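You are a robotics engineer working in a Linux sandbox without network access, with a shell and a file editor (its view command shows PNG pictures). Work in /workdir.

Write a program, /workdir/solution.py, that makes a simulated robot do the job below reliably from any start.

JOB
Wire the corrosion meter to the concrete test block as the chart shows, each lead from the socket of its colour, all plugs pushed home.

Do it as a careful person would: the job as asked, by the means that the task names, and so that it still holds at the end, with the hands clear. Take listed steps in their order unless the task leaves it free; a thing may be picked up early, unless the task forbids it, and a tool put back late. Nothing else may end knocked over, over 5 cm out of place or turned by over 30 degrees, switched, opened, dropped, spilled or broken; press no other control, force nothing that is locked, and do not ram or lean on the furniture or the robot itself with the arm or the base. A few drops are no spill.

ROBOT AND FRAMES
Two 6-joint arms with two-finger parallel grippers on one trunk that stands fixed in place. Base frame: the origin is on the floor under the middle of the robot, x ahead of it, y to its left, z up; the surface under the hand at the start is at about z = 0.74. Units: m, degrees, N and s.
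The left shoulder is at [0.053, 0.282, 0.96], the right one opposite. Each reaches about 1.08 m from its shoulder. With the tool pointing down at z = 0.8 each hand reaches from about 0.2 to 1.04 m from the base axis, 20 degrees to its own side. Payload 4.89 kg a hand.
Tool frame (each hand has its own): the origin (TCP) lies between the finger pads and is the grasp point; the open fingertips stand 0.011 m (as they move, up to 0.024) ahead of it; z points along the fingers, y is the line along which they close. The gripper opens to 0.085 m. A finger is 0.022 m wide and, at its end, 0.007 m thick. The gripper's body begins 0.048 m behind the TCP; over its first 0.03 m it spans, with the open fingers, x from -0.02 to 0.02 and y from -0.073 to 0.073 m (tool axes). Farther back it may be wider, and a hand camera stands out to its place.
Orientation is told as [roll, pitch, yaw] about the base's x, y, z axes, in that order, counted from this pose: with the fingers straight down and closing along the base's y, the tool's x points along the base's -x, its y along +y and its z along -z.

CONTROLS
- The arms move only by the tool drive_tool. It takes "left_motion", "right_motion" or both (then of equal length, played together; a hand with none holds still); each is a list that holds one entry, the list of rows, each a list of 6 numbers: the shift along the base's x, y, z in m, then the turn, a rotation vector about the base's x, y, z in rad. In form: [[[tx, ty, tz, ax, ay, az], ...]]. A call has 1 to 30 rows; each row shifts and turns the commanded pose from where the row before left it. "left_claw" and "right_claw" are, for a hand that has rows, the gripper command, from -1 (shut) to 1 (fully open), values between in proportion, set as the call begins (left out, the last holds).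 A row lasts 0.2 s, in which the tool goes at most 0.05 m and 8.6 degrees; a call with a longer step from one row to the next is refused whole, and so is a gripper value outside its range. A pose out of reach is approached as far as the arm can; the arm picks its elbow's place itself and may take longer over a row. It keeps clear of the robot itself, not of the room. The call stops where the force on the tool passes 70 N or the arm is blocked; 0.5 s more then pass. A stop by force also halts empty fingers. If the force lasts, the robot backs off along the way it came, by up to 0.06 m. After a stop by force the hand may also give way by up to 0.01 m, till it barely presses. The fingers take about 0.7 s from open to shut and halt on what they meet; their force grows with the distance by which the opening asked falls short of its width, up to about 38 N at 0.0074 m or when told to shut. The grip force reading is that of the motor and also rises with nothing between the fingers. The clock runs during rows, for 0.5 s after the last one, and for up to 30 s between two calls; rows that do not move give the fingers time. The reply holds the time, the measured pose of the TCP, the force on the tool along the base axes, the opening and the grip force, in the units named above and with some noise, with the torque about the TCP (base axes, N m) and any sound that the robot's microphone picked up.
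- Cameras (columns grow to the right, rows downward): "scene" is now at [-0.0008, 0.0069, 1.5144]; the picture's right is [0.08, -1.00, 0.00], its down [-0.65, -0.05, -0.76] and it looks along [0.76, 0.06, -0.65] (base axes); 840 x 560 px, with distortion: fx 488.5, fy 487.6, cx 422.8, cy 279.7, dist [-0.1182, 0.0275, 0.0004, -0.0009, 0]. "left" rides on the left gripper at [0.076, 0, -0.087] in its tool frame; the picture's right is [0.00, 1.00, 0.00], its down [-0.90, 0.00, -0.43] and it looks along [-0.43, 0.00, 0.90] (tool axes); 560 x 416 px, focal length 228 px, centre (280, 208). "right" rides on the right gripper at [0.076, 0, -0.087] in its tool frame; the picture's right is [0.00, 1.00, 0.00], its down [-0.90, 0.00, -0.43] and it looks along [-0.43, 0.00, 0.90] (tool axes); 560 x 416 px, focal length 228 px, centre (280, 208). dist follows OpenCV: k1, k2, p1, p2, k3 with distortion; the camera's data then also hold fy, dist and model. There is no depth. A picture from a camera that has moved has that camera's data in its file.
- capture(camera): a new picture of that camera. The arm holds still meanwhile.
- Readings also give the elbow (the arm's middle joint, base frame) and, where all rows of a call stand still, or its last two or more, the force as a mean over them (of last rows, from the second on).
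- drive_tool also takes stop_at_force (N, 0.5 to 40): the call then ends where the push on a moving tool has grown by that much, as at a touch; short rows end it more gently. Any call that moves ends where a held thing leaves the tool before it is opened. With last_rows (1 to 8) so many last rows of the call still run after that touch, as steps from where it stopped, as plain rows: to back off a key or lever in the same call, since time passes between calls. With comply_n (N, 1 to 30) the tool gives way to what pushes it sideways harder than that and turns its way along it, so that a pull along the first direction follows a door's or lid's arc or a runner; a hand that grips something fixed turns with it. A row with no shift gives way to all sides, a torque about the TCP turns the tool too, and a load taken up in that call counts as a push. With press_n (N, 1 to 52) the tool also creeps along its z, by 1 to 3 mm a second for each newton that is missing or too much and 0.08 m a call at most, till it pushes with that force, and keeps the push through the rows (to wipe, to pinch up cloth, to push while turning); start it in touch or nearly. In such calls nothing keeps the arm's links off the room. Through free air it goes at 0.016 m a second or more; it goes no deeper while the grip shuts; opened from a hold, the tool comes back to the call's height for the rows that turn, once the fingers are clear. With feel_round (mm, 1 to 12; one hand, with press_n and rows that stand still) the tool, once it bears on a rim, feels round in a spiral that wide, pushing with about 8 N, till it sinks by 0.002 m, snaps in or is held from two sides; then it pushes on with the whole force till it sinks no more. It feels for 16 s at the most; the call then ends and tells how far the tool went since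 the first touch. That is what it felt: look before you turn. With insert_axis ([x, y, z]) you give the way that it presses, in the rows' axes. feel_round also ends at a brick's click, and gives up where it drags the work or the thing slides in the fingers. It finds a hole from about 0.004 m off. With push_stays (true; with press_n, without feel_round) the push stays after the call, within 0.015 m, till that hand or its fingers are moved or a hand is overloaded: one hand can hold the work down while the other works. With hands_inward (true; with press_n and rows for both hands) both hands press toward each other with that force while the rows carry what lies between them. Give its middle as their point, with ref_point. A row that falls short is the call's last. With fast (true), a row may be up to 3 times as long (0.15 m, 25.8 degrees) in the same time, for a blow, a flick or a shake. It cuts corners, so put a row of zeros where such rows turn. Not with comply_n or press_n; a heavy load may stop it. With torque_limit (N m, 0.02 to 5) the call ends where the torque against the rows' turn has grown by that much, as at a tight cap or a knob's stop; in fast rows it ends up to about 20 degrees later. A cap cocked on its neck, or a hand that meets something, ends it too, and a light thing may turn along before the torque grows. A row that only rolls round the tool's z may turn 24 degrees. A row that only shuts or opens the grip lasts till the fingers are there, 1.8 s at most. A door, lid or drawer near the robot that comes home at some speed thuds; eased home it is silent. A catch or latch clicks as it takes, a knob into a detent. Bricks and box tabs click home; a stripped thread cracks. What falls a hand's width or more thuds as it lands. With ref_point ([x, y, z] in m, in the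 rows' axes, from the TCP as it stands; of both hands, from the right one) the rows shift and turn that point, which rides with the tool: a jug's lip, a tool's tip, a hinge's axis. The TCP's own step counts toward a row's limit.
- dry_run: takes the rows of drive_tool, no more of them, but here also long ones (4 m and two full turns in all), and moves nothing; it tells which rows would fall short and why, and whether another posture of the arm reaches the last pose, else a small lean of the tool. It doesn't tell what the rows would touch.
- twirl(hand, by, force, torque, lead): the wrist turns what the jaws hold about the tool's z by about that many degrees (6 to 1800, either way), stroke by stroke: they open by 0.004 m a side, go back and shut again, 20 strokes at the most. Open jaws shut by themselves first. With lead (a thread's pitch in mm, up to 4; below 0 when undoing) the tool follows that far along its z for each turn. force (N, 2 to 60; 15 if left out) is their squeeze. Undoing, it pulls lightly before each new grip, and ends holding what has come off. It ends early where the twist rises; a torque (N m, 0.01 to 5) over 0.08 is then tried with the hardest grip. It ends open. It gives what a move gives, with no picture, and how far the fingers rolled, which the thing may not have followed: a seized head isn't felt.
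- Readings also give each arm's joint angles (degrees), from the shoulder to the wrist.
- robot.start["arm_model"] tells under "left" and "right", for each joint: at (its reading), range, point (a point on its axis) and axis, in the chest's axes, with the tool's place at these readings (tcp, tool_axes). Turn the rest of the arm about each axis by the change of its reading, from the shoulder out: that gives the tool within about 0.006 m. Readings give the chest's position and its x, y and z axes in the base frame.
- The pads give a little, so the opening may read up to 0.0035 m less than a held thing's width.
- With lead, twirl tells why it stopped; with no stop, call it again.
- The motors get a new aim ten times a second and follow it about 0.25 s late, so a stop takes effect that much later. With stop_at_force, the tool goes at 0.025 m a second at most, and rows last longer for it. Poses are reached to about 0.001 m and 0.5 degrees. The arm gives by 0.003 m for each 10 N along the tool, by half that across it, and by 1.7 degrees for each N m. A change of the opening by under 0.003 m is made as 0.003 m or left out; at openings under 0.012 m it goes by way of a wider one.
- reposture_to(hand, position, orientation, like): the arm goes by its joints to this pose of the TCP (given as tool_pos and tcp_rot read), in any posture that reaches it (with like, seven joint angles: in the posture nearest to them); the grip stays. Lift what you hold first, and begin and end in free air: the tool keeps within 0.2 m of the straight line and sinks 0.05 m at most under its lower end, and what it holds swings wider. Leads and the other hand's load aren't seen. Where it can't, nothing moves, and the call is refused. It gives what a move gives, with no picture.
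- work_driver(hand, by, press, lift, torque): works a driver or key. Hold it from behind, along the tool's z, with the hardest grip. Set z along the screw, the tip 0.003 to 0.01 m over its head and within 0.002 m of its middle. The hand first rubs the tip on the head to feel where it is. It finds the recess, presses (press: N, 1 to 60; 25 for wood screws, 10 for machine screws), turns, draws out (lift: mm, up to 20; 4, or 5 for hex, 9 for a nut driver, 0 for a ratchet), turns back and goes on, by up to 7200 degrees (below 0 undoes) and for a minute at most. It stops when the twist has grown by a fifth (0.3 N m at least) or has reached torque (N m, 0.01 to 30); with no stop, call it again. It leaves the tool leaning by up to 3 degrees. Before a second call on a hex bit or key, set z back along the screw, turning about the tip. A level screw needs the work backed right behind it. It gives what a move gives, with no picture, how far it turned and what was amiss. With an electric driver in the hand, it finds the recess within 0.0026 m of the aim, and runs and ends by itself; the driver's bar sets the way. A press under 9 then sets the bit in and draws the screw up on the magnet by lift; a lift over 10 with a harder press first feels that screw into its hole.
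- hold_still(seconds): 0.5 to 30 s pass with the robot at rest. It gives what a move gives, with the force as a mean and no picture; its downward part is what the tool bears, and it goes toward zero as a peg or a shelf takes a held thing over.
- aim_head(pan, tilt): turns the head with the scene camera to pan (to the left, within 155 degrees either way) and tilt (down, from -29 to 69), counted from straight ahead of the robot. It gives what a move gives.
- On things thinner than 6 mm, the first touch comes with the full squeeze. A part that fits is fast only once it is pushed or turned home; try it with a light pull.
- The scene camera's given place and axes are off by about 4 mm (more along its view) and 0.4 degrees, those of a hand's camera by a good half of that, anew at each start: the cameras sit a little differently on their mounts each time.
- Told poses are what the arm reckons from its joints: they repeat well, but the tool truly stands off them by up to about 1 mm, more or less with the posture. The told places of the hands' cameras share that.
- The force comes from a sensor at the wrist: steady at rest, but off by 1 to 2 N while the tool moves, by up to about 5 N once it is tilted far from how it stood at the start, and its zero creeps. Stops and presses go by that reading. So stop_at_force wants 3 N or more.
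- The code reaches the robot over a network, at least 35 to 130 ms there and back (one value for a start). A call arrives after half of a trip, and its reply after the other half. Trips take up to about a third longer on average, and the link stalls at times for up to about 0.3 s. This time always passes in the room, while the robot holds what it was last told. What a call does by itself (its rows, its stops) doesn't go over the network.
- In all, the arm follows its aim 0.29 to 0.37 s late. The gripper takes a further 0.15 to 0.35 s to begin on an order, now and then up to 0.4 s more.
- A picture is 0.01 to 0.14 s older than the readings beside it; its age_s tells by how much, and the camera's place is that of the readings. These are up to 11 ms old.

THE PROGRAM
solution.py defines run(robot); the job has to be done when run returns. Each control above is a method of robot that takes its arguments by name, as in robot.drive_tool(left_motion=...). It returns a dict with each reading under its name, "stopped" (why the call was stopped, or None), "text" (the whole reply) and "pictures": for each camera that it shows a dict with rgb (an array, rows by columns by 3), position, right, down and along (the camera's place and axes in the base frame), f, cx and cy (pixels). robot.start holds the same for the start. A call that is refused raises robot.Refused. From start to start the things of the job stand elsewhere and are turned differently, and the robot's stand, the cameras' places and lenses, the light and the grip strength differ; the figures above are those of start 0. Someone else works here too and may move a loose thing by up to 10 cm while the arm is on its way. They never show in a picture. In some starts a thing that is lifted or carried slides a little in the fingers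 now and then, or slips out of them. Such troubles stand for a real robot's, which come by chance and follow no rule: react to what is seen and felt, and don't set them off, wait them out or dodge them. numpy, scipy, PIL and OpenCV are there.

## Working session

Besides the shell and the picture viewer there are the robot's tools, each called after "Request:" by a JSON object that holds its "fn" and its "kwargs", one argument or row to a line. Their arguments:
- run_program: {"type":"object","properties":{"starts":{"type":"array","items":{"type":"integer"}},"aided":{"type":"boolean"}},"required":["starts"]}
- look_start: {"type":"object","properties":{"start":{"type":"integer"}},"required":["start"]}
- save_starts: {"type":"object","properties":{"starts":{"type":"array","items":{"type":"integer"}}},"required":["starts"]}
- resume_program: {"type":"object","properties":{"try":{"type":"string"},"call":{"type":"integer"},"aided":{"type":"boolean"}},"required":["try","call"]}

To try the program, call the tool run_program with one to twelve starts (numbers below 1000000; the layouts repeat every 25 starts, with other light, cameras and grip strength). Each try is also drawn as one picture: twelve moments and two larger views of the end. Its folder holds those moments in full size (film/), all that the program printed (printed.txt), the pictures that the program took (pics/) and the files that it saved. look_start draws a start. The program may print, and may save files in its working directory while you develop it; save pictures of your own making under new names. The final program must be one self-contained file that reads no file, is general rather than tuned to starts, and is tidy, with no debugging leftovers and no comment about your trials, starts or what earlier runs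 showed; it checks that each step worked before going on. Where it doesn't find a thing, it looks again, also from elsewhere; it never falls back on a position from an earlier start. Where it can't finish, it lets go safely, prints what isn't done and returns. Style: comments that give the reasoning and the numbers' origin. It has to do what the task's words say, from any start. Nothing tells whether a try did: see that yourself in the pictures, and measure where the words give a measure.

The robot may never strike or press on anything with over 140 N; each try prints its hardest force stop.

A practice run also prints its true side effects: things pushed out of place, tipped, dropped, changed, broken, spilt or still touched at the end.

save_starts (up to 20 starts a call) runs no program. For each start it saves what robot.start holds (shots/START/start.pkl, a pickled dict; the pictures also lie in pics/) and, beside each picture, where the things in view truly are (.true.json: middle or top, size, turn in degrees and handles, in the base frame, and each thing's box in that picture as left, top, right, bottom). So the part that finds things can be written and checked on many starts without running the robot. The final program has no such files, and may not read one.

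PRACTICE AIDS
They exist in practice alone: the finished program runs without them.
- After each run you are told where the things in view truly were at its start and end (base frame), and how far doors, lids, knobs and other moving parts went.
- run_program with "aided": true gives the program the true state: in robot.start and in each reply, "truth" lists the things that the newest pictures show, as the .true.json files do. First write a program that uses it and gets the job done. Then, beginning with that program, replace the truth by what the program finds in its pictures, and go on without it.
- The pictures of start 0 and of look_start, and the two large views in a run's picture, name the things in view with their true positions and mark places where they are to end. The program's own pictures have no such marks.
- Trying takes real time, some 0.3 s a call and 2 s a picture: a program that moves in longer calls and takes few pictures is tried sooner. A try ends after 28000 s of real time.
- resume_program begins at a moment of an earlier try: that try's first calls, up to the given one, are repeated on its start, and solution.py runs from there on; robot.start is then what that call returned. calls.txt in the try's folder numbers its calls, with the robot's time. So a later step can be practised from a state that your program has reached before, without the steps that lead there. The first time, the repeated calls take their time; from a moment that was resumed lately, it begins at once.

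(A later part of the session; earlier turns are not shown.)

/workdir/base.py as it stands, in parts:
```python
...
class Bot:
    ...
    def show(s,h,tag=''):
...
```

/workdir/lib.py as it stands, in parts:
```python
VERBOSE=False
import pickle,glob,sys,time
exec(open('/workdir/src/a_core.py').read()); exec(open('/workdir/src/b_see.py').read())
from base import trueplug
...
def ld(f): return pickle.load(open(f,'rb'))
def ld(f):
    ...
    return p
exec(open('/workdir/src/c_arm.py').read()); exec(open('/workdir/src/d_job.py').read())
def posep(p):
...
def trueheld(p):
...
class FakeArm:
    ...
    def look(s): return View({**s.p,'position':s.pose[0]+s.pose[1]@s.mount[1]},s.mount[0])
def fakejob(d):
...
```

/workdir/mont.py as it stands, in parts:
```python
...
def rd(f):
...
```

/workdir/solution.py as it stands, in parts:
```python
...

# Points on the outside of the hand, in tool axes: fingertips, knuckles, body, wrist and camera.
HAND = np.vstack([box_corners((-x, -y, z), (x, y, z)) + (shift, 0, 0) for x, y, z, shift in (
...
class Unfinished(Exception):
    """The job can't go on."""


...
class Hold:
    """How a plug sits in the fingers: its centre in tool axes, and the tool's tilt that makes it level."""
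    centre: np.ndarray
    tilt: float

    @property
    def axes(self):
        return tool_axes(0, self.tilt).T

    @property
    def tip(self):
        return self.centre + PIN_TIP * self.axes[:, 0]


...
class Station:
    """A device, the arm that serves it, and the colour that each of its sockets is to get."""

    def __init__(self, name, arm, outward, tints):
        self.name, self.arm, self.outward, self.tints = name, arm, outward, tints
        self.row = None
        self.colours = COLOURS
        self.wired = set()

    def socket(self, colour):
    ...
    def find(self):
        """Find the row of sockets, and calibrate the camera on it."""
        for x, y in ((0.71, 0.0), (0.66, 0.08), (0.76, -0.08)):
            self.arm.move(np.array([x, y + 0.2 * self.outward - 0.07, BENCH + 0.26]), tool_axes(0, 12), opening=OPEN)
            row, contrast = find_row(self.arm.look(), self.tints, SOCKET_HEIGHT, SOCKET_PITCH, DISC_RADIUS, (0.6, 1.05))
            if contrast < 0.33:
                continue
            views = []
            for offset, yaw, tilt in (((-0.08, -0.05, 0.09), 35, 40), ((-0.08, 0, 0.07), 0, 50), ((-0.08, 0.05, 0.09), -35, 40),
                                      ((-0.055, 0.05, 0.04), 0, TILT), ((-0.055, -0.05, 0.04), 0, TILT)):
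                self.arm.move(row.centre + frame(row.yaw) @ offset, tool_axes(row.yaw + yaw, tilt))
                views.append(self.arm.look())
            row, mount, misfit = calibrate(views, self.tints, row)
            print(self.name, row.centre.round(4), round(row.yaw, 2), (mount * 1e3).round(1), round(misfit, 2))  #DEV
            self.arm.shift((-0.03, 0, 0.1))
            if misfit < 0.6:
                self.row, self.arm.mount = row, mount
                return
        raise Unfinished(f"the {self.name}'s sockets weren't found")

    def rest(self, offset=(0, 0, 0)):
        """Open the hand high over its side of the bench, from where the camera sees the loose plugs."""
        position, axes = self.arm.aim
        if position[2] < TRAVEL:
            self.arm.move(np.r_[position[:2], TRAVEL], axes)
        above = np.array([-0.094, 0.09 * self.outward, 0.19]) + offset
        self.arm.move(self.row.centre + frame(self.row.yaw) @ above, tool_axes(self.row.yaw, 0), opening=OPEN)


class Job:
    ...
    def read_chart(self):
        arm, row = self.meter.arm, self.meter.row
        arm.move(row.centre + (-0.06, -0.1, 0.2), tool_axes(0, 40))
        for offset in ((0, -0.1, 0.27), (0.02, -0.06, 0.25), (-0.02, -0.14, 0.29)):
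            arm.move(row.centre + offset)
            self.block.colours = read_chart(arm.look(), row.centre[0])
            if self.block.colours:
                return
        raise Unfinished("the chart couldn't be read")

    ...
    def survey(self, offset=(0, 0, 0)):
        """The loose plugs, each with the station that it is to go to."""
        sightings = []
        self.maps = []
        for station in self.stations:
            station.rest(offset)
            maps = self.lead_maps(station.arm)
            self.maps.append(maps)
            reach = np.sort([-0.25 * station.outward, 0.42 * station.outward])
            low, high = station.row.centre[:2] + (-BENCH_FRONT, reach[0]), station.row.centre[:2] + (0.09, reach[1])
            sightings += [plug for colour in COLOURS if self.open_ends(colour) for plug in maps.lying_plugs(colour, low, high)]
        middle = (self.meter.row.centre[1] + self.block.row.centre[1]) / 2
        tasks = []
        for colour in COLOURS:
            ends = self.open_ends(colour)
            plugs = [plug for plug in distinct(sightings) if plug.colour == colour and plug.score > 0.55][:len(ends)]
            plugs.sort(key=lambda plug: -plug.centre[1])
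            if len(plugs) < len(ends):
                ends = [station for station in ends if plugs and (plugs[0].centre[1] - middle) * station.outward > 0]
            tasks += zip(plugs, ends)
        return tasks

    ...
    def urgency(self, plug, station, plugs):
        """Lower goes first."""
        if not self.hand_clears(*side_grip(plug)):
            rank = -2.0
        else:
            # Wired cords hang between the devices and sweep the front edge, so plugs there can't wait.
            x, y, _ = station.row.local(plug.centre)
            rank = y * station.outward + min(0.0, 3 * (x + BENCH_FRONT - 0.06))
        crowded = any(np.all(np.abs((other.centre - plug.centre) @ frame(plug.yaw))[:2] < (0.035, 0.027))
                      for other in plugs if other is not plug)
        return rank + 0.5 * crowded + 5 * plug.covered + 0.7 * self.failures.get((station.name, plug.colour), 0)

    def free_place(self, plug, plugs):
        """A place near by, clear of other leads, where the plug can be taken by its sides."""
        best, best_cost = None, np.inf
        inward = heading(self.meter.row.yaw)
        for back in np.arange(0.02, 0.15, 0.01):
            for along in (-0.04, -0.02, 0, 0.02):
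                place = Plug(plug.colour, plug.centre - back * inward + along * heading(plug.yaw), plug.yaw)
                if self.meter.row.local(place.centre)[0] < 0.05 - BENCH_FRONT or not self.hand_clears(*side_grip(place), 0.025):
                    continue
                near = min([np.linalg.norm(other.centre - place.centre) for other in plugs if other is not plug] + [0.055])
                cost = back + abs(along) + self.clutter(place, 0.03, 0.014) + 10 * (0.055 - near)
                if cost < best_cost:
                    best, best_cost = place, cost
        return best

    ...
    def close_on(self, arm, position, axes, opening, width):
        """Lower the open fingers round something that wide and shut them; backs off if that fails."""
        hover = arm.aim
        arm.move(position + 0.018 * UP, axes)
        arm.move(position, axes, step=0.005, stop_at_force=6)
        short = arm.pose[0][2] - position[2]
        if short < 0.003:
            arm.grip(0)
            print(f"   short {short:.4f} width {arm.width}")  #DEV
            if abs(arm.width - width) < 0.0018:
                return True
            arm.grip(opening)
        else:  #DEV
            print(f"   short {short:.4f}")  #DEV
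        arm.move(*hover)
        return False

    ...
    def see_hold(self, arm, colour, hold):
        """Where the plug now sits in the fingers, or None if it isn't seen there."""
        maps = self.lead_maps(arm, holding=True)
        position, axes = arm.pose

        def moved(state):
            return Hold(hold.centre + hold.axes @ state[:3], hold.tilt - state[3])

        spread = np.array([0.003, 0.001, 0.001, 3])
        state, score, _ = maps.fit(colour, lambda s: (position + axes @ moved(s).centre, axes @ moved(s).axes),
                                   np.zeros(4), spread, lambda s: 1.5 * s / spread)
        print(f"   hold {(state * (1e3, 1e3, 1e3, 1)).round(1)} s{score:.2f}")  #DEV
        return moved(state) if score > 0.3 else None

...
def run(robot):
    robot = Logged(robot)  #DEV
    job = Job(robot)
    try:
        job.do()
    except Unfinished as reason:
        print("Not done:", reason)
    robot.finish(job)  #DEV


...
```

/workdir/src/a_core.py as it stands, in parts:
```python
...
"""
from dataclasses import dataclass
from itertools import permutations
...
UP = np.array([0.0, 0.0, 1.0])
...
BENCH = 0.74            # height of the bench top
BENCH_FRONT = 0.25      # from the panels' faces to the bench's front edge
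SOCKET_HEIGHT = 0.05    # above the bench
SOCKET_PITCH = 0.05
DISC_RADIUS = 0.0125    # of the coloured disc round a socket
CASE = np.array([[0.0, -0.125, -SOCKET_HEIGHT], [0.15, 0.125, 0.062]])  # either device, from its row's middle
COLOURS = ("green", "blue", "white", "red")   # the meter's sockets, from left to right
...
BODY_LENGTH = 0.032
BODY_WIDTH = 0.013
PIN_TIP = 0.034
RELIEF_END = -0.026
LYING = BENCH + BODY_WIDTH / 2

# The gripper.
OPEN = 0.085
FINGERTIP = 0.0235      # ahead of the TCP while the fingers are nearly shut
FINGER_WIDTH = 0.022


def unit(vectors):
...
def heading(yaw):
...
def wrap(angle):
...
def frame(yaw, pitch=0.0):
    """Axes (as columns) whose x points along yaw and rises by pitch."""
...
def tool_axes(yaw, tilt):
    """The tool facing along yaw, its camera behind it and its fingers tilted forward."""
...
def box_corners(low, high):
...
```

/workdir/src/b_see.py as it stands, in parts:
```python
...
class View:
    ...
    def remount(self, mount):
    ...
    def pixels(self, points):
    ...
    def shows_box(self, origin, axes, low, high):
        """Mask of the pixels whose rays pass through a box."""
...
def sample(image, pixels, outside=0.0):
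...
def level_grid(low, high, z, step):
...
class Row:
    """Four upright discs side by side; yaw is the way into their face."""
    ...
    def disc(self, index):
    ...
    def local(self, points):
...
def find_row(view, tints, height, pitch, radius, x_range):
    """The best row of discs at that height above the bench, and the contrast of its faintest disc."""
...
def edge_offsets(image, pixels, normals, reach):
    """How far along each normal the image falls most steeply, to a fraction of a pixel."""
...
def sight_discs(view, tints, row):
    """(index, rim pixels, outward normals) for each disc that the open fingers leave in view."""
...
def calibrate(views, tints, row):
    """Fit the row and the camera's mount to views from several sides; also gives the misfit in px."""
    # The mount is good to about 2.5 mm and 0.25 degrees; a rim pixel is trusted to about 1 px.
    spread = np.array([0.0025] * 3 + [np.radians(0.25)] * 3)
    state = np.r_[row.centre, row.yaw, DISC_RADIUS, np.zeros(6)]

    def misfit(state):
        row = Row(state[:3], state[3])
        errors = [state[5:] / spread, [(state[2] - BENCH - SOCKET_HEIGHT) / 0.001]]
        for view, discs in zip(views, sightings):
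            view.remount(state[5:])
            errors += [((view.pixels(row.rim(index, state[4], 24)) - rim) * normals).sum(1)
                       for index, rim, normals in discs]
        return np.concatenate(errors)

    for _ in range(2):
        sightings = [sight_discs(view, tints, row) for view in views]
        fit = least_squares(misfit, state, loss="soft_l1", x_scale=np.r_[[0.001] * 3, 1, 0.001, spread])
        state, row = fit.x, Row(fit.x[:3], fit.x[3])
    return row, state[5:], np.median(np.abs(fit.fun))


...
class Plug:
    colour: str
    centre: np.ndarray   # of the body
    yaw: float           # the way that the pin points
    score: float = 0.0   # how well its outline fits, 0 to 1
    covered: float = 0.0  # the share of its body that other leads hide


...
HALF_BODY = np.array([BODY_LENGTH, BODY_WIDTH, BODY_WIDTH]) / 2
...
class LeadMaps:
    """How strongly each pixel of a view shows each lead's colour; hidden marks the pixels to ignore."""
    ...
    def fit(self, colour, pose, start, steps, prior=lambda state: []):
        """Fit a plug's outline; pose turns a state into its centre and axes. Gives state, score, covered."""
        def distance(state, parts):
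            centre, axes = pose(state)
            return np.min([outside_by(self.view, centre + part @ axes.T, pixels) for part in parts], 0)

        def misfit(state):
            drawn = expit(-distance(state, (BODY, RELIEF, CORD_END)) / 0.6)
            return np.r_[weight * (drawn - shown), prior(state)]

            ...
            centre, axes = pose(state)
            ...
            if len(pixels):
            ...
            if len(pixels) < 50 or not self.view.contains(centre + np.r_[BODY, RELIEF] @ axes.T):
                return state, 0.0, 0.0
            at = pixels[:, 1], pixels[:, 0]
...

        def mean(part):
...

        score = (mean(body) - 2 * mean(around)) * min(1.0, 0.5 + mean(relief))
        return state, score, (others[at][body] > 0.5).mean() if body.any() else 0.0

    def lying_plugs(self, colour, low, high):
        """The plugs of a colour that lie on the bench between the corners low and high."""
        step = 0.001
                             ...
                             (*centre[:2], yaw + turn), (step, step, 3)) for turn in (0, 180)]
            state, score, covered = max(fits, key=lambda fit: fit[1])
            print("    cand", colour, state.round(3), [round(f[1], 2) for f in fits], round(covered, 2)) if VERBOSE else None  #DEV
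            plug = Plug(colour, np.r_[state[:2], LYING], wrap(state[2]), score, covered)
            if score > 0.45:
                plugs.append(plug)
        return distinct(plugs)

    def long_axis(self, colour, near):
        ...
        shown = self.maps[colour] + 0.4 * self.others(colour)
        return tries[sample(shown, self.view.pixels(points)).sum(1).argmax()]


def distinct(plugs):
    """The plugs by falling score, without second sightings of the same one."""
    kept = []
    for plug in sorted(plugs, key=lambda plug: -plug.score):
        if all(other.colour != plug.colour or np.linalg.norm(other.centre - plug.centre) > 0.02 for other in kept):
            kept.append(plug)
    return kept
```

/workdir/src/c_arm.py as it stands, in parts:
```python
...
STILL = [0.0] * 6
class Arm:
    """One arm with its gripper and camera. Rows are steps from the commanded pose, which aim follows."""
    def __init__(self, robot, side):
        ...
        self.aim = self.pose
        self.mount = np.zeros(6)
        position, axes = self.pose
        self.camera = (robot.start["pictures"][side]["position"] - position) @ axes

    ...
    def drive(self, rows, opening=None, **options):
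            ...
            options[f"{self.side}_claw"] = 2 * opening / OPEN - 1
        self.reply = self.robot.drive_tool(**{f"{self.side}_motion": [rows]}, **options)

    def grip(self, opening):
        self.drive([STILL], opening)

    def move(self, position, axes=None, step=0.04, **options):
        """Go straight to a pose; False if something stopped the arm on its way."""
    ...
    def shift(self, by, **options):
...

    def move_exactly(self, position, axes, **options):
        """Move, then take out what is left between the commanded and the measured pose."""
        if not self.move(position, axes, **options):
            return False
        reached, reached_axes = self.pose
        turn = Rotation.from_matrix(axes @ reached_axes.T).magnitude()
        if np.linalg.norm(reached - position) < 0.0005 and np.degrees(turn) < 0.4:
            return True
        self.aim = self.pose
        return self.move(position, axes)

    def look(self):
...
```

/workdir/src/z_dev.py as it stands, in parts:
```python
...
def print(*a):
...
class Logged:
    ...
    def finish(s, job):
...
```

```bash
cd /workdir && cp -r src src_v1 && python3 - <<'E'
import re
p='src/b_see.py'; s=open(p).read()
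s=s.replace('''    state = np.r_[row.centre, row.yaw, DISC_RADIUS, np.zeros(6)]

    def misfit(state):
        row = Row(state[:3], state[3])
        errors = [state[5:] / spread, [(state[2] - BENCH - SOCKET_HEIGHT) / 0.001]]
        for view, discs in zip(views, sightings):
            view.remount(state[5:])
            errors += [((view.pixels(row.rim(index, state[4], 24)) - rim) * normals).sum(1)
                       for index, rim, normals in discs]
        return np.concatenate(errors)

    for _ in range(2):
        sightings = [sight_discs(view, tints, row) for view in views]
        fit = least_squares(misfit, state, loss="soft_l1", x_scale=np.r_[[0.001] * 3, 1, 0.001, spread])
        state, row = fit.x, Row(fit.x[:3], fit.x[3])
    return row, state[5:], np.median(np.abs(fit.fun))
''','''    state = np.r_[row.centre[:2], row.yaw, DISC_RADIUS, np.zeros(6)]

    def row_of(state):
        # The height isn't fitted: views from above can't tell it from the camera's own error.
        return Row(np.r_[state[:2], BENCH + SOCKET_HEIGHT], state[2])

    def misfit(state):
        errors = [state[4:] / spread]
        for view, discs in zip(views, sightings):
            view.remount(state[4:])
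            errors += [((view.pixels(row_of(state).rim(index, state[3], 24)) - rim) * normals).sum(1)
                       for index, rim, normals in discs]
        return np.concatenate(errors)

    for _ in range(2):
        sightings = [sight_discs(view, tints, row_of(state)) for view in views]
        if sum(map(len, sightings)) < len(views):
            return row, np.zeros(6), np.inf
        fit = least_squares(misfit, state, loss="soft_l1", x_scale=np.r_[0.001, 0.001, 1, 0.001, spread])
        state = fit.x
    return row_of(state), state[4:], np.median(np.abs(fit.fun))
''')
s=s.replace('''    covered: float = 0.0  # the share of its body that other leads hide
''','''    crossed: bool = False  # another lead lies over its body or its pin
''')
s=s.replace('''Gives state, score, covered."""''','''Gives state and score."""''')
s=s.replace("return state, 0.0, 0.0","return state, 0.0")
s=s.replace('''        score = (mean(body) - 2 * mean(around)) * min(1.0, 0.5 + mean(relief))
        return state, score, (others[at][body] > 0.5).mean() if body.any() else 0.0
''','''        return state, (mean(body) - 2 * mean(around)) * min(1.0, 0.5 + mean(relief))

    def crossed(self, colour, centre, axes):
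        """Whether another lead shows on the line along the top of a plug's body and pin."""
        body = np.linspace((-0.012, 0, HALF_BODY[2]), (HALF_BODY[0], 0, HALF_BODY[2]), 20)
        pin = np.linspace((HALF_BODY[0], 0, 0.002), (PIN_TIP - 0.003, 0, 0.002), 10)
        line = self.view.pixels(centre + np.r_[body, pin] @ axes.T)
        return sample(self.others(colour), line[None]).max() > 0.7
''')
s=s.replace('''            state, score, covered = max(fits, key=lambda fit: fit[1])
            print("    cand", colour, state.round(3), [round(f[1], 2) for f in fits], round(covered, 2)) if VERBOSE else None  #DEV
            plug = Plug(colour, np.r_[state[:2], LYING], wrap(state[2]), score, covered)
            if score > 0.45:
                plugs.append(plug)
''','''            state, score = max(fits, key=lambda fit: fit[1])
            print("    cand", colour, state.round(3), [round(f[1], 2) for f in fits]) if VERBOSE else None  #DEV
            if score > 0.45:
                centre = np.r_[state[:2], LYING]
                plugs.append(Plug(colour, centre, wrap(state[2]), score, self.crossed(colour, centre, frame(state[2]))))
''')
s=s.replace('''        return tries[sample(shown, self.view.pixels(points)).sum(1).argmax()]

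''','''        return tries[sample(shown, self.view.pixels(points)).sum(1).argmax()]

    def on_bench(self, strength):
        """Where the pixels of a map lie, if they show a cord on the bench."""
        rays = self.view.rays()[strength > 0.5]
        return self.view.place + rays * (BENCH + CORD_WIDTH / 2 - self.view.place[2]) / rays[:, 2:]

    def cord_spots(self, colour):
        """(point, yaw) of the places where a cord lies straight, with a finger's room from other leads."""
        own, others = self.on_bench(self.maps[colour]), self.on_bench(self.others(colour))
        spots = []
        for point in own[::max(1, len(own) // 300)]:
            near = own[np.linalg.norm(own - point, axis=1) < 0.018]
            if len(near) < 20 or (np.linalg.norm(others - point, axis=1) < 0.016).sum() > 4:
                continue
            # Over 36 mm, the pixels of a straight cord spread by about 10 mm along it and 1 mm across.
            spreads, ways = np.linalg.eigh(np.cov(near[:, :2].T))
            if spreads[0] < 0.002 ** 2 and spreads[1] > 0.009 ** 2:
                spots.append((near.mean(0), np.degrees(np.arctan2(ways[1, 1], ways[0, 1]))))
        return spots


# Seen from behind, a held plug's outline ends at these points of its body's front edge and its pin's tip.
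MARKS = np.array([[0.0155, 0, 0.0056], [PIN_TIP, 0, 0.0008]])


def mark_rows(view, centre, axes):
    """The picture rows of the marks of a held plug that sits about there, or None if its pin doesn't show."""
    down = np.array([[0.0, 1.0]])
    corners = view.pixels(centre + (MARKS[0] + [[0, -0.004, 0], [0, 0.004, 0]]) @ axes.T)
    plug, behind = sample(view.rgb, corners + [[(0, -4)], [(0, 5)]]).mean(1)
    front = (corners[:, 1] + edge_offsets(view.rgb @ (plug - behind), corners, down, 3)).mean()
    # The brass pin has more of both red and green than of blue; nothing else on the bench has.
    brass = view.log[..., :2].min(2) - view.log[..., 2]
    tip = np.array([(view.pixels(centre + axes @ MARKS[1])[0] + beside, front + 9) for beside in (-0.7, 0, 0.7)])
    tip[:, 1] += edge_offsets(brass, tip, down, 5)
    pin, beyond = sample(brass, tip + [[(0, -2)], [(0, 3)]]).mean(1)
    return np.array([front, tip[:, 1].mean()]) if pin - beyond > 0.12 else None

''')
open(p,'w').write(s)
p='src/a_core.py'; s=open(p).read()
s=s.replace('''LYING = BENCH + BODY_WIDTH / 2
''','''CORD_WIDTH = 0.004
LYING = BENCH + BODY_WIDTH / 2
''').replace('''FINGER_WIDTH = 0.022
''','''FINGER_WIDTH = 0.022
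FINGER_THICKNESS = 0.007
''').replace("from dataclasses import dataclass","from collections import Counter\nfrom dataclasses import dataclass")
open(p,'w').write(s)
p='src/c_arm.py'; s=open(p).read()
s=s.replace('''        self.mount = np.zeros(6)
''','''        self.mount = np.zeros(6)
        self.snapped = False
''').replace('''[rows]}, **options)

    def grip''','''[rows]}, **options)
        self.snapped |= "heard: snap" in self.reply["text"]

    def grip''')
open(p,'w').write(s)
E
cat > src/d_job.py <<'E'
# ---------------------------------------------------------------- grips

TILT = 13               # of the tool over a level plug: keeps the gripper's body clear of the panels
TRAVEL = BENCH + 0.17   # TCP height at which the whole hand clears both devices

# Openings that leave about 5 mm a side round a plug's width, its length and a cord.
SIDE_OPENING = 0.024
END_OPENING = 0.040
CORD_OPENING = 0.016


def hand_corners(opening):
    """Points on the outside of the hand, in tool axes: fingertips, knuckles, body, wrist and camera."""
    return np.vstack([box_corners((-x, -y, z), (x, y, z)) + (shift, 0, 0) for x, y, z, shift in (
        (FINGER_WIDTH / 2, opening / 2 + FINGER_THICKNESS, FINGERTIP, 0), (0.02, 0.048, -0.025, 0),
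        (0.02, 0.073, -0.048, 0), (0.04, 0.06, -0.085, 0), (0.025, 0.025, -0.075, 0.08))])


def grip_from_above(point, yaw, gap):
    """Tool pose over a point, facing along yaw, with the fingers' lowest corners gap above the bench."""
    axes = tool_axes(yaw, TILT)
    tips = np.r_[point[:2], BENCH + gap + FINGER_WIDTH / 2 * np.sin(np.radians(TILT))]
    return tips - FINGERTIP * axes[:, 2], axes


def side_grip(plug):
    """Takes a plug by its sides, a little behind its middle and just above any cord that lies beside it."""
    return grip_from_above(plug.centre - 0.003 * heading(plug.yaw), plug.yaw, CORD_WIDTH + 0.0005)


def end_grip(plug, yaw):
    """Pinches the body end to end, with the fingertips 3.8 mm above the axis of its pin and its cord.

    The hand faces along yaw with its thin side and leans back, so it fits right before a panel.
    """
    axes = tool_axes(yaw, 30)
    return plug.centre + axes @ (0.0045, 0, -FINGERTIP - 0.0038), axes


@dataclass
class Hold:
    """How a plug sits in the fingers: its centre in tool axes, and the tool's tilt that makes it level."""
    centre: np.ndarray
    tilt: float

    @property
    def axes(self):
        return tool_axes(0, self.tilt).T

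    @property
    def tip(self):
        return self.centre + PIN_TIP * self.axes[:, 0]

    def moved(self, state):
        """After a shift in the plug's own axes, and a rise of its pin in degrees."""
        return Hold(self.centre + self.axes @ state[:3], self.tilt - state[3])


# ---------------------------------------------------------------- the job

class Unfinished(Exception):
    """The job can't go on."""


class Station:
    """A device, the arm that serves it, and the colour that each of its sockets is to get."""

    def __init__(self, name, arm, outward, tints):
        self.name, self.arm, self.outward, self.tints = name, arm, outward, tints
        self.row = None
        self.colours = COLOURS
        self.wired = set()

    def socket(self, colour):
        return self.row.disc(self.colours.index(colour))

    def find(self):
        """Find the row of sockets, and calibrate the camera on it."""
        for x, y in ((0.71, 0.0), (0.66, 0.08), (0.76, -0.08)):
            self.arm.move(np.array([x, y + 0.2 * self.outward - 0.07, BENCH + 0.26]), tool_axes(0, 12), opening=OPEN)
            row, contrast = find_row(self.arm.look(), self.tints, SOCKET_HEIGHT, SOCKET_PITCH, DISC_RADIUS, (0.6, 1.05))
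            if contrast < 0.33:
                continue
            views = []
            for offset, yaw, tilt in (((-0.08, -0.05, 0.09), 35, 40), ((-0.08, 0, 0.07), 0, 50), ((-0.08, 0.05, 0.09), -35, 40),
                                      ((-0.055, 0.05, 0.04), 0, TILT), ((-0.055, -0.05, 0.04), 0, TILT)):
                self.arm.move(row.centre + frame(row.yaw) @ offset, tool_axes(row.yaw + yaw, tilt))
                views.append(self.arm.look())
            row, mount, misfit = calibrate(views, self.tints, row)
            print(self.name, row.centre.round(4), round(row.yaw, 2), (mount * 1e3).round(1), round(misfit, 2))  #DEV
            self.arm.shift((-0.03, 0, 0.1))
            if misfit < 0.6:
                self.row, self.arm.mount = row, mount
                return
        raise Unfinished(f"the {self.name}'s sockets weren't found")

    def rise(self):
        position = self.arm.aim[0]
        if position[2] < TRAVEL - 0.005:
            self.arm.move(np.r_[position[:2], TRAVEL])

    def rest(self, offset=(0, 0, 0)):
        """Open the hand high over its side of the bench, from where the camera sees the loose plugs."""
        self.rise()
        above = np.array([-0.094, 0.09 * self.outward, 0.19]) + np.multiply(offset, (1, self.outward, 1))
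        position = self.row.centre + frame(self.row.yaw) @ above
        if np.linalg.norm(position - self.arm.aim[0]) > 0.001:
            self.arm.move(position, tool_axes(self.row.yaw, 0), opening=OPEN)


class Job:
    def __init__(self, robot):
        self.meter = Station("meter", Arm(robot, "left"), 1, COLOURS)
        self.block = Station("block", Arm(robot, "right"), -1, ("grey",) * 4)
        self.stations = self.meter, self.block
        self.setbacks = Counter()   # by station and colour
        self.overview = {}          # the newest maps from each station's place of rest

    def open_ends(self, colour):
        return [station for station in self.stations if colour not in station.wired]

    def open_sockets(self):
        return [(station, colour) for colour in COLOURS for station in self.open_ends(colour)]

    # ---- looking

    def read_chart(self):
        arm, row = self.meter.arm, self.meter.row
        arm.move(row.centre + (-0.06, -0.1, 0.2), tool_axes(0, 40))
        for offset in ((0, -0.1, 0.27), (0.02, -0.06, 0.25), (-0.02, -0.14, 0.29)):
            arm.move(row.centre + offset)
            colours = read_chart(arm.look(), row.centre[0])
            if colours:
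                self.block.colours = colours
                return
        raise Unfinished("the chart couldn't be read")

    def lead_maps(self, arm, bench_only=True):
        """Take a picture; bench_only blanks all of it but the open bench top."""
        view = arm.look()
        position, axes = arm.pose
        hidden = np.zeros(view.rgb.shape[:2], bool)
        hidden[340:] = True   # the gripper's body
        for side in (1, -1):
            inner, outer = side * (arm.width / 2 - 0.0005), side * (arm.width / 2 + 0.012)
            hidden |= view.shows_box(position, axes, (-0.012, inner, -0.06), (0.012, outer, FINGERTIP + 0.001))
            hidden |= view.shows_box(position, axes, (-0.02, outer, -0.07), (0.02, side * 0.09, 0.002))
        for station in self.stations:
            turn = frame(station.row.yaw)
            hidden |= view.shows_box(station.row.centre, turn, *CASE)
            for colour in station.wired:
                hidden |= view.shows_box(station.socket(colour), turn, (-0.043, -0.008, -0.008), (0, 0.008, 0.008))
        row = self.meter.row
        bench = view.shows_box(row.centre, frame(row.yaw), (0.004 - BENCH_FRONT, -0.8, -SOCKET_HEIGHT - 0.001), (0.1, 0.5, -SOCKET_HEIGHT))
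        bench &= ~hidden
        if bench_only:
            return LeadMaps(view, ~bench, bench)
        bench[200:, 250:310] = False   # between the fingers
        return LeadMaps(view, np.zeros_like(bench), bench)

    def survey(self, offset):
        """The loose plugs, each with the station that it is to go to."""
        sightings = []
        for station in self.stations:
            station.rest(offset)
            maps = self.overview[station] = self.lead_maps(station.arm)
            reach = np.sort([-0.25 * station.outward, 0.42 * station.outward])
            low, high = station.row.centre[:2] + (-BENCH_FRONT, reach[0]), station.row.centre[:2] + (0.09, reach[1])
            sightings += [plug for colour in COLOURS if self.open_ends(colour) for plug in maps.lying_plugs(colour, low, high)]
        middle = (self.meter.row.centre[1] + self.block.row.centre[1]) / 2
        tasks = []
        for colour in COLOURS:
            ends = self.open_ends(colour)
            plugs = [plug for plug in distinct(sightings) if plug.colour == colour and plug.score > 0.55][:len(ends)]
            plugs.sort(key=lambda plug: -plug.centre[1])
            if len(plugs) < len(ends):
                ends = [station for station in ends if plugs and (plugs[0].centre[1] - middle) * station.outward > 0]
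            tasks += zip(ends, plugs)
        return tasks

    def see_hold(self, arm, colour, hold):
        """Where the plug now sits in the fingers, or None if it isn't seen there."""
        maps = self.lead_maps(arm, bench_only=False)
        position, axes = arm.pose

        def pose(state):
            return position + axes @ hold.moved(state).centre, axes @ hold.moved(state).axes

        spread = np.array([0.003, 0.001, 0.0015, 5])
        rough, score = maps.fit(colour, pose, np.zeros(4), spread, lambda state: 1.5 * state / spread)
        if score < 0.3:
            print(f"   hold {(rough * (1e3, 1e3, 1e3, 1)).round(1)} s{score:.2f} lost")  #DEV
            return None
        # Sideways the outline is sure, and it takes out the camera's error, as the socket's place shares it.
        sideways = rough * (0, 1, 0, 0)
        rows = mark_rows(maps.view, *pose(rough))
        if rows is None:
            print(f"   hold {(rough * (1e3, 1e3, 1e3, 1)).round(1)} s{score:.2f} no pin")  #DEV
            state = rough
        else:
            # The body hides more of the pin as that dips, 0.5 px a degree; a row is good to 0.4 px.
            def misfit(state):
                centre, turn = pose(state)
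                return np.r_[(maps.view.pixels(centre + MARKS @ turn.T)[:, 1] - rows) / 0.4, (state - sideways) / spread]

            state = least_squares(misfit, rough, x_scale=spread).x
        # A plug that lay flat and stayed put is known better from the grip than from this picture.
        moved = abs(state[3]) > 2.5 or np.linalg.norm(state[[0, 2]]) > 0.003
        print(f"   hold {(rough * (1e3, 1e3, 1e3, 1)).round(1)} {(state * (1e3, 1e3, 1e3, 1)).round(1)} s{score:.2f} {'MOVED' if moved else ''} {'CROSSED' if maps.crossed(colour, *pose(state)) else ''}")  #DEV
        return hold.moved(state if moved else sideways)

    def gaps(self, station):
        """How far each wired plug stands off its panel, seen from straight above; None where there is none."""
        row, gaps = station.row, dict.fromkeys(station.wired)
        turn = frame(row.yaw)
        station.rise()
        for side in (0, 0.06, -0.06):
            station.arm.move(row.centre + turn @ (0.068, side, TRAVEL - row.centre[2]), tool_axes(row.yaw, 0))
            maps = self.lead_maps(station.arm, bench_only=False)
            for colour in [colour for colour, gap in gaps.items() if gap is None]:
                home = station.socket(colour) - turn[:, 0] * BODY_LENGTH / 2
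                state, score = maps.fit(colour, lambda state: (home + turn @ (-state[0], state[1], 0), turn), (0, 0), 0.001)
                print(f"   gap {colour} {(state * 1e3).round(1)} s{score:.2f}")  #DEV
                if score > 0.4:
                    gaps[colour] = state[0]
            if None not in gaps.values():
                break
        return gaps

    # ---- planning

    def clearance(self, pose, opening):
        """The least distance from the hand to either device; below 0 where it would reach into one."""
        position, axes = pose
        points = position + hand_corners(opening) @ axes.T
        locals_ = np.vstack([station.row.local(points) for station in self.stations])
        return np.maximum(CASE[0] - locals_, locals_ - CASE[1]).max(1).min()

    def can_take(self, plug, margin=0.008):
        """Whether the side grip fits, and the wrist, which turns by 175 degrees either way, can face along it."""
        return self.clearance(side_grip(plug), SIDE_OPENING) > margin and abs(plug.yaw) < 150

    def clutter(self, plug):
        """The share of the bench round a plug that other leads take up."""
        patch = plug.centre + level_grid((-0.03, -0.014), (0.036, 0.014), 0, 0.002) @ frame(plug.yaw).T
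        return max((sample(maps.others(plug.colour), maps.view.pixels(patch)) > 0.5).mean() for maps in self.overview.values())

    def urgency(self, station, plug, plugs):
        """Lower goes first."""
        others = [other for other in plugs if other.colour != plug.colour]
        mates = [other for other in plugs if other.colour == plug.colour and other is not plug]
        if not self.can_take(plug):
            # It has to be got out before wired plugs hang over it.
            rank = -5.0
        elif len(self.open_ends(plug.colour)) == 1:
            # A lead is finished before the next is begun, which might drag its loose end away.
            rank = -1.5
        else:
            # A wired cord buries what lies between its sockets and sweeps the bench's front edge.
            low, high = sorted(end.socket(plug.colour)[1] for end in self.stations)
            rank = 0.3 * sum(low - 0.03 < other.centre[1] < high + 0.03 for other in others)
            rank += min(0.0, 8 * (station.row.local(plug.centre)[0] + BENCH_FRONT - 0.05))
            # Of a lead's ends, first the one that leaves the other lying where it is.
            rank += sum(np.linalg.norm(mate.centre - station.socket(plug.colour)) + mate.crossed for mate in mates) if mates else 2
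        crowded = any(np.all(np.abs((other.centre - plug.centre) @ frame(plug.yaw))[:2] < (0.035, 0.027)) for other in others)
        return rank + 0.5 * crowded + 2.5 * plug.crossed + 0.7 * self.setbacks[station, plug.colour]

    def free_place(self, plug, plugs):
        """A place near by, clear of other leads, where the plug can be taken by its sides."""
        best, best_cost = None, np.inf
        row = self.meter.row
        yaw = plug.yaw if abs(plug.yaw) < 135 else 110 * np.sign(plug.yaw)
        for back in np.arange(0, 0.15, 0.01):
            for along in (-0.04, -0.02, 0, 0.02):
                place = Plug(plug.colour, plug.centre - back * heading(row.yaw) + along * heading(plug.yaw), yaw)
                if row.local(place.centre)[0] < 0.05 - BENCH_FRONT or not self.can_take(place, 0.025):
                    continue
                near = min([np.linalg.norm(other.centre - place.centre) for other in plugs if other is not plug] + [0.055])
                cost = back + abs(along) + self.clutter(place) + 10 * (0.055 - near)
                if cost < best_cost:
                    best, best_cost = place, cost
        return best

    # ---- handling

    def hover(self, station, pose, opening):
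        """Bring the open hand 40 mm over a grip, and 10 mm short of it; False if it doesn't get there."""
        arm, (position, axes) = station.arm, pose
        above = position + 0.04 * UP - 0.01 * unit(axes[:, 2] * (1, 1, 0))
        if np.linalg.norm(above - arm.aim[0]) > 0.03:
            for other in self.stations:
                if other is not station and abs(other.arm.aim[0][1] - above[1]) < 0.3:
                    other.rest((0, 0.2, 0))
            station.rise()
            arm.move(np.r_[above[:2], TRAVEL], axes, opening=opening)
        return arm.move(above, axes) and arm.at(above, axes)

    def approach(self, station, plug, grip, opening):
        """Hover over a plug till a near look agrees with the hand's place; gives the plug as last seen."""
        for _ in range(4):
            if self.clearance(grip(plug), opening) < 0 or not self.hover(station, grip(plug), opening):
                return None
            # The search is wide, as the plug may have been moved since it was seen.
            seen = self.lead_maps(station.arm).lying_plugs(plug.colour, plug.centre[:2] - 0.12, plug.centre[:2] + 0.12)
            if not seen:
                return None
            now = min(seen, key=lambda other: np.linalg.norm(other.centre - plug.centre) - 0.1 * other.score)
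            print(f"   hover {now.centre[:2].round(4)} {now.yaw:.0f} s{now.score:.2f} {'CROSSED' if now.crossed else ''}")  #DEV
            if np.linalg.norm(now.centre - plug.centre) < 0.01 and abs(wrap(now.yaw - plug.yaw)) < 15:
                return now
            plug = now
        return None

    def close_on(self, arm, pose, opening, width):
        """Bring the open fingers round something that wide and shut them; backs off if that fails."""
        hover, (position, axes) = arm.aim, pose
        arm.move(position - 0.018 * axes[:, 2], axes)
        arm.move(position, axes, step=0.005, stop_at_force=6)
        short = (position - arm.pose[0]) @ axes[:, 2]
        if short < 0.003:
            arm.grip(0)
            print(f"   short {short:.4f} width {arm.width}")  #DEV
            if abs(arm.width - width) < 0.0018:
                return True
            arm.grip(opening)
        else:  #DEV
            print(f"   short {short:.4f}")  #DEV
        arm.move(*hover)
        return False

    def move_away(self, station, plug, plugs):
        """Carry a plug that the side grip can't take to a free place."""
        arm, inward = station.arm, station.row.yaw
        facing = plug.yaw - 90 * np.sign(wrap(plug.yaw - inward))

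        def grip(plug):
            yaw = facing + wrap(2 * (plug.yaw + 90 - facing)) / 2
            # Where a finger would meet the panel, the hand turns square to it by up to 8 degrees,
            # which the plug follows as the fingers shut; what is still missing it stays back.
            for most in (0, 4, 8):
                position, axes = end_grip(plug, yaw - np.clip(wrap(yaw - inward), -most, most))
                missing = 0.002 - self.clearance((position, axes), END_OPENING)
                if missing < 0:
                    break
            return position - np.clip(missing, 0, 0.004) * heading(inward), axes

        place = self.free_place(plug, plugs)
        seen = place and self.approach(station, plug, grip, END_OPENING)
        if not seen or not self.close_on(arm, grip(seen), END_OPENING, BODY_LENGTH):
            return False
        position, axes = arm.aim
        turn = frame(place.yaw - plug.yaw)
        down = place.centre + turn @ (position - seen.centre)
        arm.shift(-0.02 * axes[:, 2], step=0.01)
        arm.move(down + 0.02 * UP, turn @ axes, step=0.02)
        arm.move(down + 0.001 * UP, step=0.005, stop_at_force=4)
        arm.grip(END_OPENING)
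        return True

    def tug(self, station, colour, plug):
        """Draw a plug that is out of reach, or out of sight, into the open by its cord."""
        arm, row = station.arm, station.row

        def grip(spot):
            point, yaw = spot
            poses = [grip_from_above(point, wrap(yaw + turn), 0.0005) for turn in (0, 180) if abs(wrap(yaw + turn)) < 130]
            return max(poses, key=lambda pose: self.clearance(pose, CORD_OPENING))

        # Near a wired plug the cord hangs in the air.
        anchors = [end.socket(colour) for end in self.stations if colour in end.wired]
        spots = [spot for maps in self.overview.values() for spot in maps.cord_spots(colour)
                 if self.clearance(grip(spot), CORD_OPENING) > 0.012 and row.local(spot[0])[0] > 0.015 - BENCH_FRONT
                 and all(np.linalg.norm(spot[0] - anchor) > 0.16 for anchor in anchors)]
        if plug:
            end = plug.centre
        else:
            cord = np.vstack([maps.on_bench(maps.maps[colour]) for maps in self.overview.values()] + [row.centre])
            end = cord[(cord[:, 1] * station.outward).argmax()]
        spots = [spot for spot in spots if np.linalg.norm(spot[0] - end) > 0.05]
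        if not spots:
            return
        spot = min(spots, key=lambda spot: np.linalg.norm(spot[0] - end))
        print(f"   spot {spot[0].round(3)} {spot[1]:.0f} end {end.round(3)} of {len(spots)}")  #DEV
        if not self.hover(station, grip(spot), CORD_OPENING):
            return
        near = [other for other in self.lead_maps(arm).cord_spots(colour) if np.linalg.norm(other[0] - spot[0]) < 0.02]
        if not near:
            return
        point, yaw = min(near, key=lambda other: np.linalg.norm(other[0] - spot[0]))
        position, axes = grip(spot)
        if not self.close_on(arm, (position + point - spot[0], axes), CORD_OPENING, CORD_WIDTH - 0.001):
            return
        # Drawn on by as far as the plug is away, the cord leaves the plug on this clear spot.
        target = row.local(point + unit(point - end) * np.clip(np.linalg.norm(point - end), 0.07, 0.15))
        target[0] = np.clip(target[0], 0.04 - BENCH_FRONT, -0.11)
        pull = (row.centre + frame(row.yaw) @ target - point) * (1, 1, 0)
        arm.shift(0.012 * UP)
        arm.shift(pull, step=0.005, stop_at_force=5)
        arm.grip(CORD_OPENING)

    def present(self, station, colour, hold):
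        """Carry a held plug before its socket and see how it sits; None if it is lost or askew."""
        arm, row = station.arm, station.row
        inward = heading(row.yaw)
        # From here the camera sees the plug against the plain bench, and the hand clears the wired plugs.
        ready = station.socket(colour) - 0.115 * inward + 0.045 * UP
        too_near = (arm.aim[0] - ready) @ inward - 0.04
        if too_near > 0:
            arm.shift(-too_near * inward, step=0.025)
        if not arm.move(ready, tool_axes(row.yaw, 0), step=0.025) or arm.width < BODY_WIDTH - 0.003:
            return None
        hold = self.see_hold(arm, colour, hold)
        return hold if hold and abs(hold.tilt - TILT) < 12 else None

    def push_home(self, station, home):
        """Push ever harder till the plug snaps, then once more, as the snap comes up to 2 mm early."""
        arm, inward = station.arm, heading(station.row.yaw)
        # The fingers hold a plug against about 40 N, and under that the arm gives by up to 12 mm.
        for limit in (15, 22, 28, 34, 40, 40):
            snapped = arm.snapped
            arm.shift(((home - arm.aim[0]) @ inward + 0.012) * inward, step=0.002, stop_at_force=limit)
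            print(f"   push {limit} {arm.snapped} {((arm.pose[0] - home + 0.018 * inward) * 1e3).round(1)} {arm.force}")  #DEV
            if snapped or limit == 40 and not arm.snapped:
                break
        return arm.snapped or (home - arm.pose[0]) @ inward < 0.002

    def insert(self, station, colour, hold, lean):
        """Put a presented plug into its socket, its pin raised by lean; draws it out again if it jams."""
        arm, row = station.arm, station.row
        inward = heading(row.yaw)
        axes = tool_axes(row.yaw, hold.tilt + lean)
        touch = station.socket(colour) - axes @ hold.tip + 0.0003 * UP
        arm.move(touch - 0.02 * inward + 0.012 * UP, axes, step=0.025)
        arm.move_exactly(touch - 0.006 * inward, axes, step=0.01)
        arm.look()  #DEV
        arm.snapped = False
        # The socket's spring is met 5 mm in, so what stops the pin before that is the rim.
        if not arm.move(touch + 0.0035 * inward, step=0.002, stop_at_force=6):
            print(f"   probe False {((arm.pose[0] - touch) * 1e3).round(1)} {arm.force}")  #DEV
            arm.drive([STILL] * 3, press_n=10, feel_round=5, insert_axis=inward.tolist())
            arm.aim = arm.pose[0], axes
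            print(f"   feel {arm.snapped} {((arm.pose[0] - touch) * 1e3).round(1)} {arm.force} {arm.reply[arm.side + '_tcp_rot']}")  #DEV
        else:  #DEV
            print(f"   probe True {((arm.pose[0] - touch) * 1e3).round(1)} {arm.force}")  #DEV
        entered = (arm.pose[0] - touch) @ inward > 0.002
        if entered and self.push_home(station, touch + (PIN_TIP - BODY_LENGTH / 2) * inward):
            return True
        arm.shift(-((arm.aim[0] - touch) @ inward + 0.02) * inward, step=0.004)
        return False

    def wire(self, station, plug):
        arm, colour = station.arm, plug.colour
        plug = self.approach(station, plug, side_grip, SIDE_OPENING)
        if not plug or not self.close_on(arm, side_grip(plug), SIDE_OPENING, BODY_WIDTH):
            return False
        position, axes = taken_at = arm.pose
        hold = Hold((plug.centre - position) @ axes * (1, 0, 1), TILT)
        arm.shift(0.07 * UP, step=0.025)
        # The push bends the wrist so that the pin dips. A pin that is 5 degrees off jams.
        for lean in (0.5, 3, -3):
            hold = self.present(station, colour, hold)
            if not hold:
                break
            if self.insert(station, colour, hold, lean):
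                arm.grip(SIDE_OPENING)
                station.wired.add(colour)
                return True
        self.put_back(station, taken_at)
        return False

    def put_back(self, station, pose):
        arm, (position, axes) = station.arm, pose
        if arm.width > BODY_WIDTH - 0.003:
            arm.shift(-max(0.0, station.row.local(arm.aim[0])[0] + 0.1) * heading(station.row.yaw), step=0.025)
            arm.move(position + 0.07 * UP, axes, step=0.025)
            arm.move(position + 0.02 * UP, step=0.025)
            arm.move(position, step=0.005, stop_at_force=4)
        arm.grip(SIDE_OPENING)

    def check(self, station):
        """Look the wired plugs over, and push once more on any that stands off its panel."""
        arm, row = station.arm, station.row
        for colour, gap in self.gaps(station).items():
            if gap is None:
                station.wired.discard(colour)
            elif gap > 0.002:
                print(f"   AGAIN {colour}")  #DEV

    def do(self):
        for station in (self.block, self.meter):
            station.find()
            station.rest()
        self.read_chart()
        offsets = [(0, 0, 0), (-0.04, -0.12, 0), (0.03, 0.08, -0.02)]
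        looks = 0
        for _ in range(30):
            if not self.open_sockets():
                return
            tasks = self.survey(offsets[looks % len(offsets)])
            if not tasks:
                looks += 1
                print("nothing seen")  #DEV
                if looks % len(offsets) == 0:
                    self.tug(*self.open_sockets()[looks // len(offsets) % len(self.open_sockets())], None)
                continue
            plugs = [plug for _, plug in tasks]
            station, plug = min(tasks, key=lambda task: self.urgency(*task, plugs))
            setbacks = self.setbacks[station, plug.colour]
            way = "tug" if setbacks % 3 == (0 if plug.crossed else 2) else "wire" if self.can_take(plug) else "move"
            print(f"{way} {plug.colour} {station.name} {plug.centre[:2].round(3)} {plug.yaw:.0f} s{plug.score:.2f} {'CROSSED' if plug.crossed else ''} of {len(tasks)}")  #DEV
            if way == "tug":
                worked = self.tug(station, plug.colour, plug)
            elif way == "move":
                worked = self.move_away(station, plug, plugs)
            else:
                worked = self.wire(station, plug)
                if worked:
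                    self.check(station)
            if not worked:
                self.setbacks[station, plug.colour] += 1
            station.rest()


def run(robot):
    robot = Logged(robot)  #DEV
    job = Job(robot)
    try:
        job.do()
    except Unfinished as reason:
        print("Not done:", reason)
    robot.finish(job)  #DEV
E
python3 - <<'E'
p='/workdir/src/c_arm.py'; s=open(p).read()
s=s.replace('''    def move_exactly(self, position, axes, **options):
        """Move, then take out what is left between the commanded and the measured pose."""
        if not self.move(position, axes, **options):
            return False
        reached, reached_axes = self.pose
        turn = Rotation.from_matrix(axes @ reached_axes.T).magnitude()
        if np.linalg.norm(reached - position) < 0.0005 and np.degrees(turn) < 0.4:
            return True
        self.aim = self.pose
        return self.move(position, axes)
''','''    def at(self, position, axes, distance=0.006, angle=5):
        reached, reached_axes = self.pose
        turn = Rotation.from_matrix(axes @ reached_axes.T).magnitude()
        return np.linalg.norm(reached - position) < distance and np.degrees(turn) < angle

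    def move_exactly(self, position, axes, **options):
        """Move, then take out what is left between the commanded and the measured pose."""
        if self.move(position, axes, **options) and not self.at(position, axes, 0.0005, 0.4):
            self.aim = self.pose
            self.move(position, axes)
''')
open(p,'w').write(s)
E
cat > t17.py <<'E'
from lib import *
import re,os
for d in sorted(glob.glob('runs/009*')):
    j=fakejob(d); t=open(d+'/log.txt').read()
    for blk in t.split('wire ')[1:]:
        m=re.search(r'\[(\d+)\]   hold',blk)
        if not m: continue
        col,stn=blk.split()[:2]; n=int(m.group(1))-1; p=ld(glob.glob(d+'/shot%03d_*'%n)[0]); arm=FakeArm(p,j.mounts[p['side']])
        g=ld(glob.glob(d+'/shot%03d_*'%(n-1))[0]); pos,ax=posep(g)
        hv=re.findall(r'hover \[(.*?)\]',blk)[-1]; c=np.r_[np.array(hv.split(),float),LYING]
        h=Hold((c-pos)@ax*(1,0,1),TILT)
        T=[]
        for k in (0,1,2):
            pp=ld(glob.glob(d+'/shot%03d_*'%(n+k))[0]); cc,ee,_=trueheld(pp); P,R=posep(pp); dd=(cc-ee); 
            T.append(np.r_[((cc-P)@R-h.centre)@h.axes*1e3-(4,0,0),np.degrees(np.arcsin(((unit(dd)@R)@h.axes)[2]))])
        T=np.array(T); Tm=np.median(T,0) if np.ptp(T[:,3])>8 else T.mean(0)
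        print(d[-2:],n,col[:3],stn[0],Tm.round(1),end=''); j.see_hold(arm,col,h)
E
python3 t17.py > v/t17.txt; grep -c . v/t17.txt; grep "MOVED\|CROSS\|pin\|lost" v/t17.txt; python3 - <<'E'
import re,numpy as np
R=[[np.array(x.split(),float) for x in re.findall(r'\[(.*?)\]',l)] for l in open('/workdir/v/t17.txt')]
R=np.array([r for r in R if len(r)==3]); np.set_printoptions(precision=2,suppress=True)
print(R[:,0].mean(0),R[:,0].std(0),'\n',(R[:,2]-R[:,0]).mean(0),(R[:,2]-R[:,0]).std(0))
E
```

```text
9
10 61 blu m [ 2.7  0.1  0.3 -0.1]   hold [-0.2  0.3  0.5 -5.3] [-0.3  0.3 -0.1 -0.6] s0.84  CROSSED
10 70 gre b [-2.1 -0.1 -0.2  0.1]   hold [-1.9 -1.   2.  -0.4] [-0.3 -1.  -0.   3.2] s0.93 MOVED 
[ 0.    0.   -0.01 -0.09] [2.27 0.11 0.18 0.7 ] 
 [-0.18 -0.34 -0.05  0.39] [2.44 0.58 0.23 1.2 ]Traceback (most recent call last):
  File "/workdir/t17.py", line 17, in <module>
    print(d[-2:],n,col[:3],stn[0],Tm.round(1),end=''); j.see_hold(arm,col,h)
                                                       ~~~~~~~~~~^^^^^^^^^^^
  File "<string>", line 190, in see_hold
  File "<string>", line 264, in fit
    nn = _nx.indices(size, typ)
    res = empty((N,) + dimensions, dtype=dtype)
ValueError: negative dimensions are not allowed
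```

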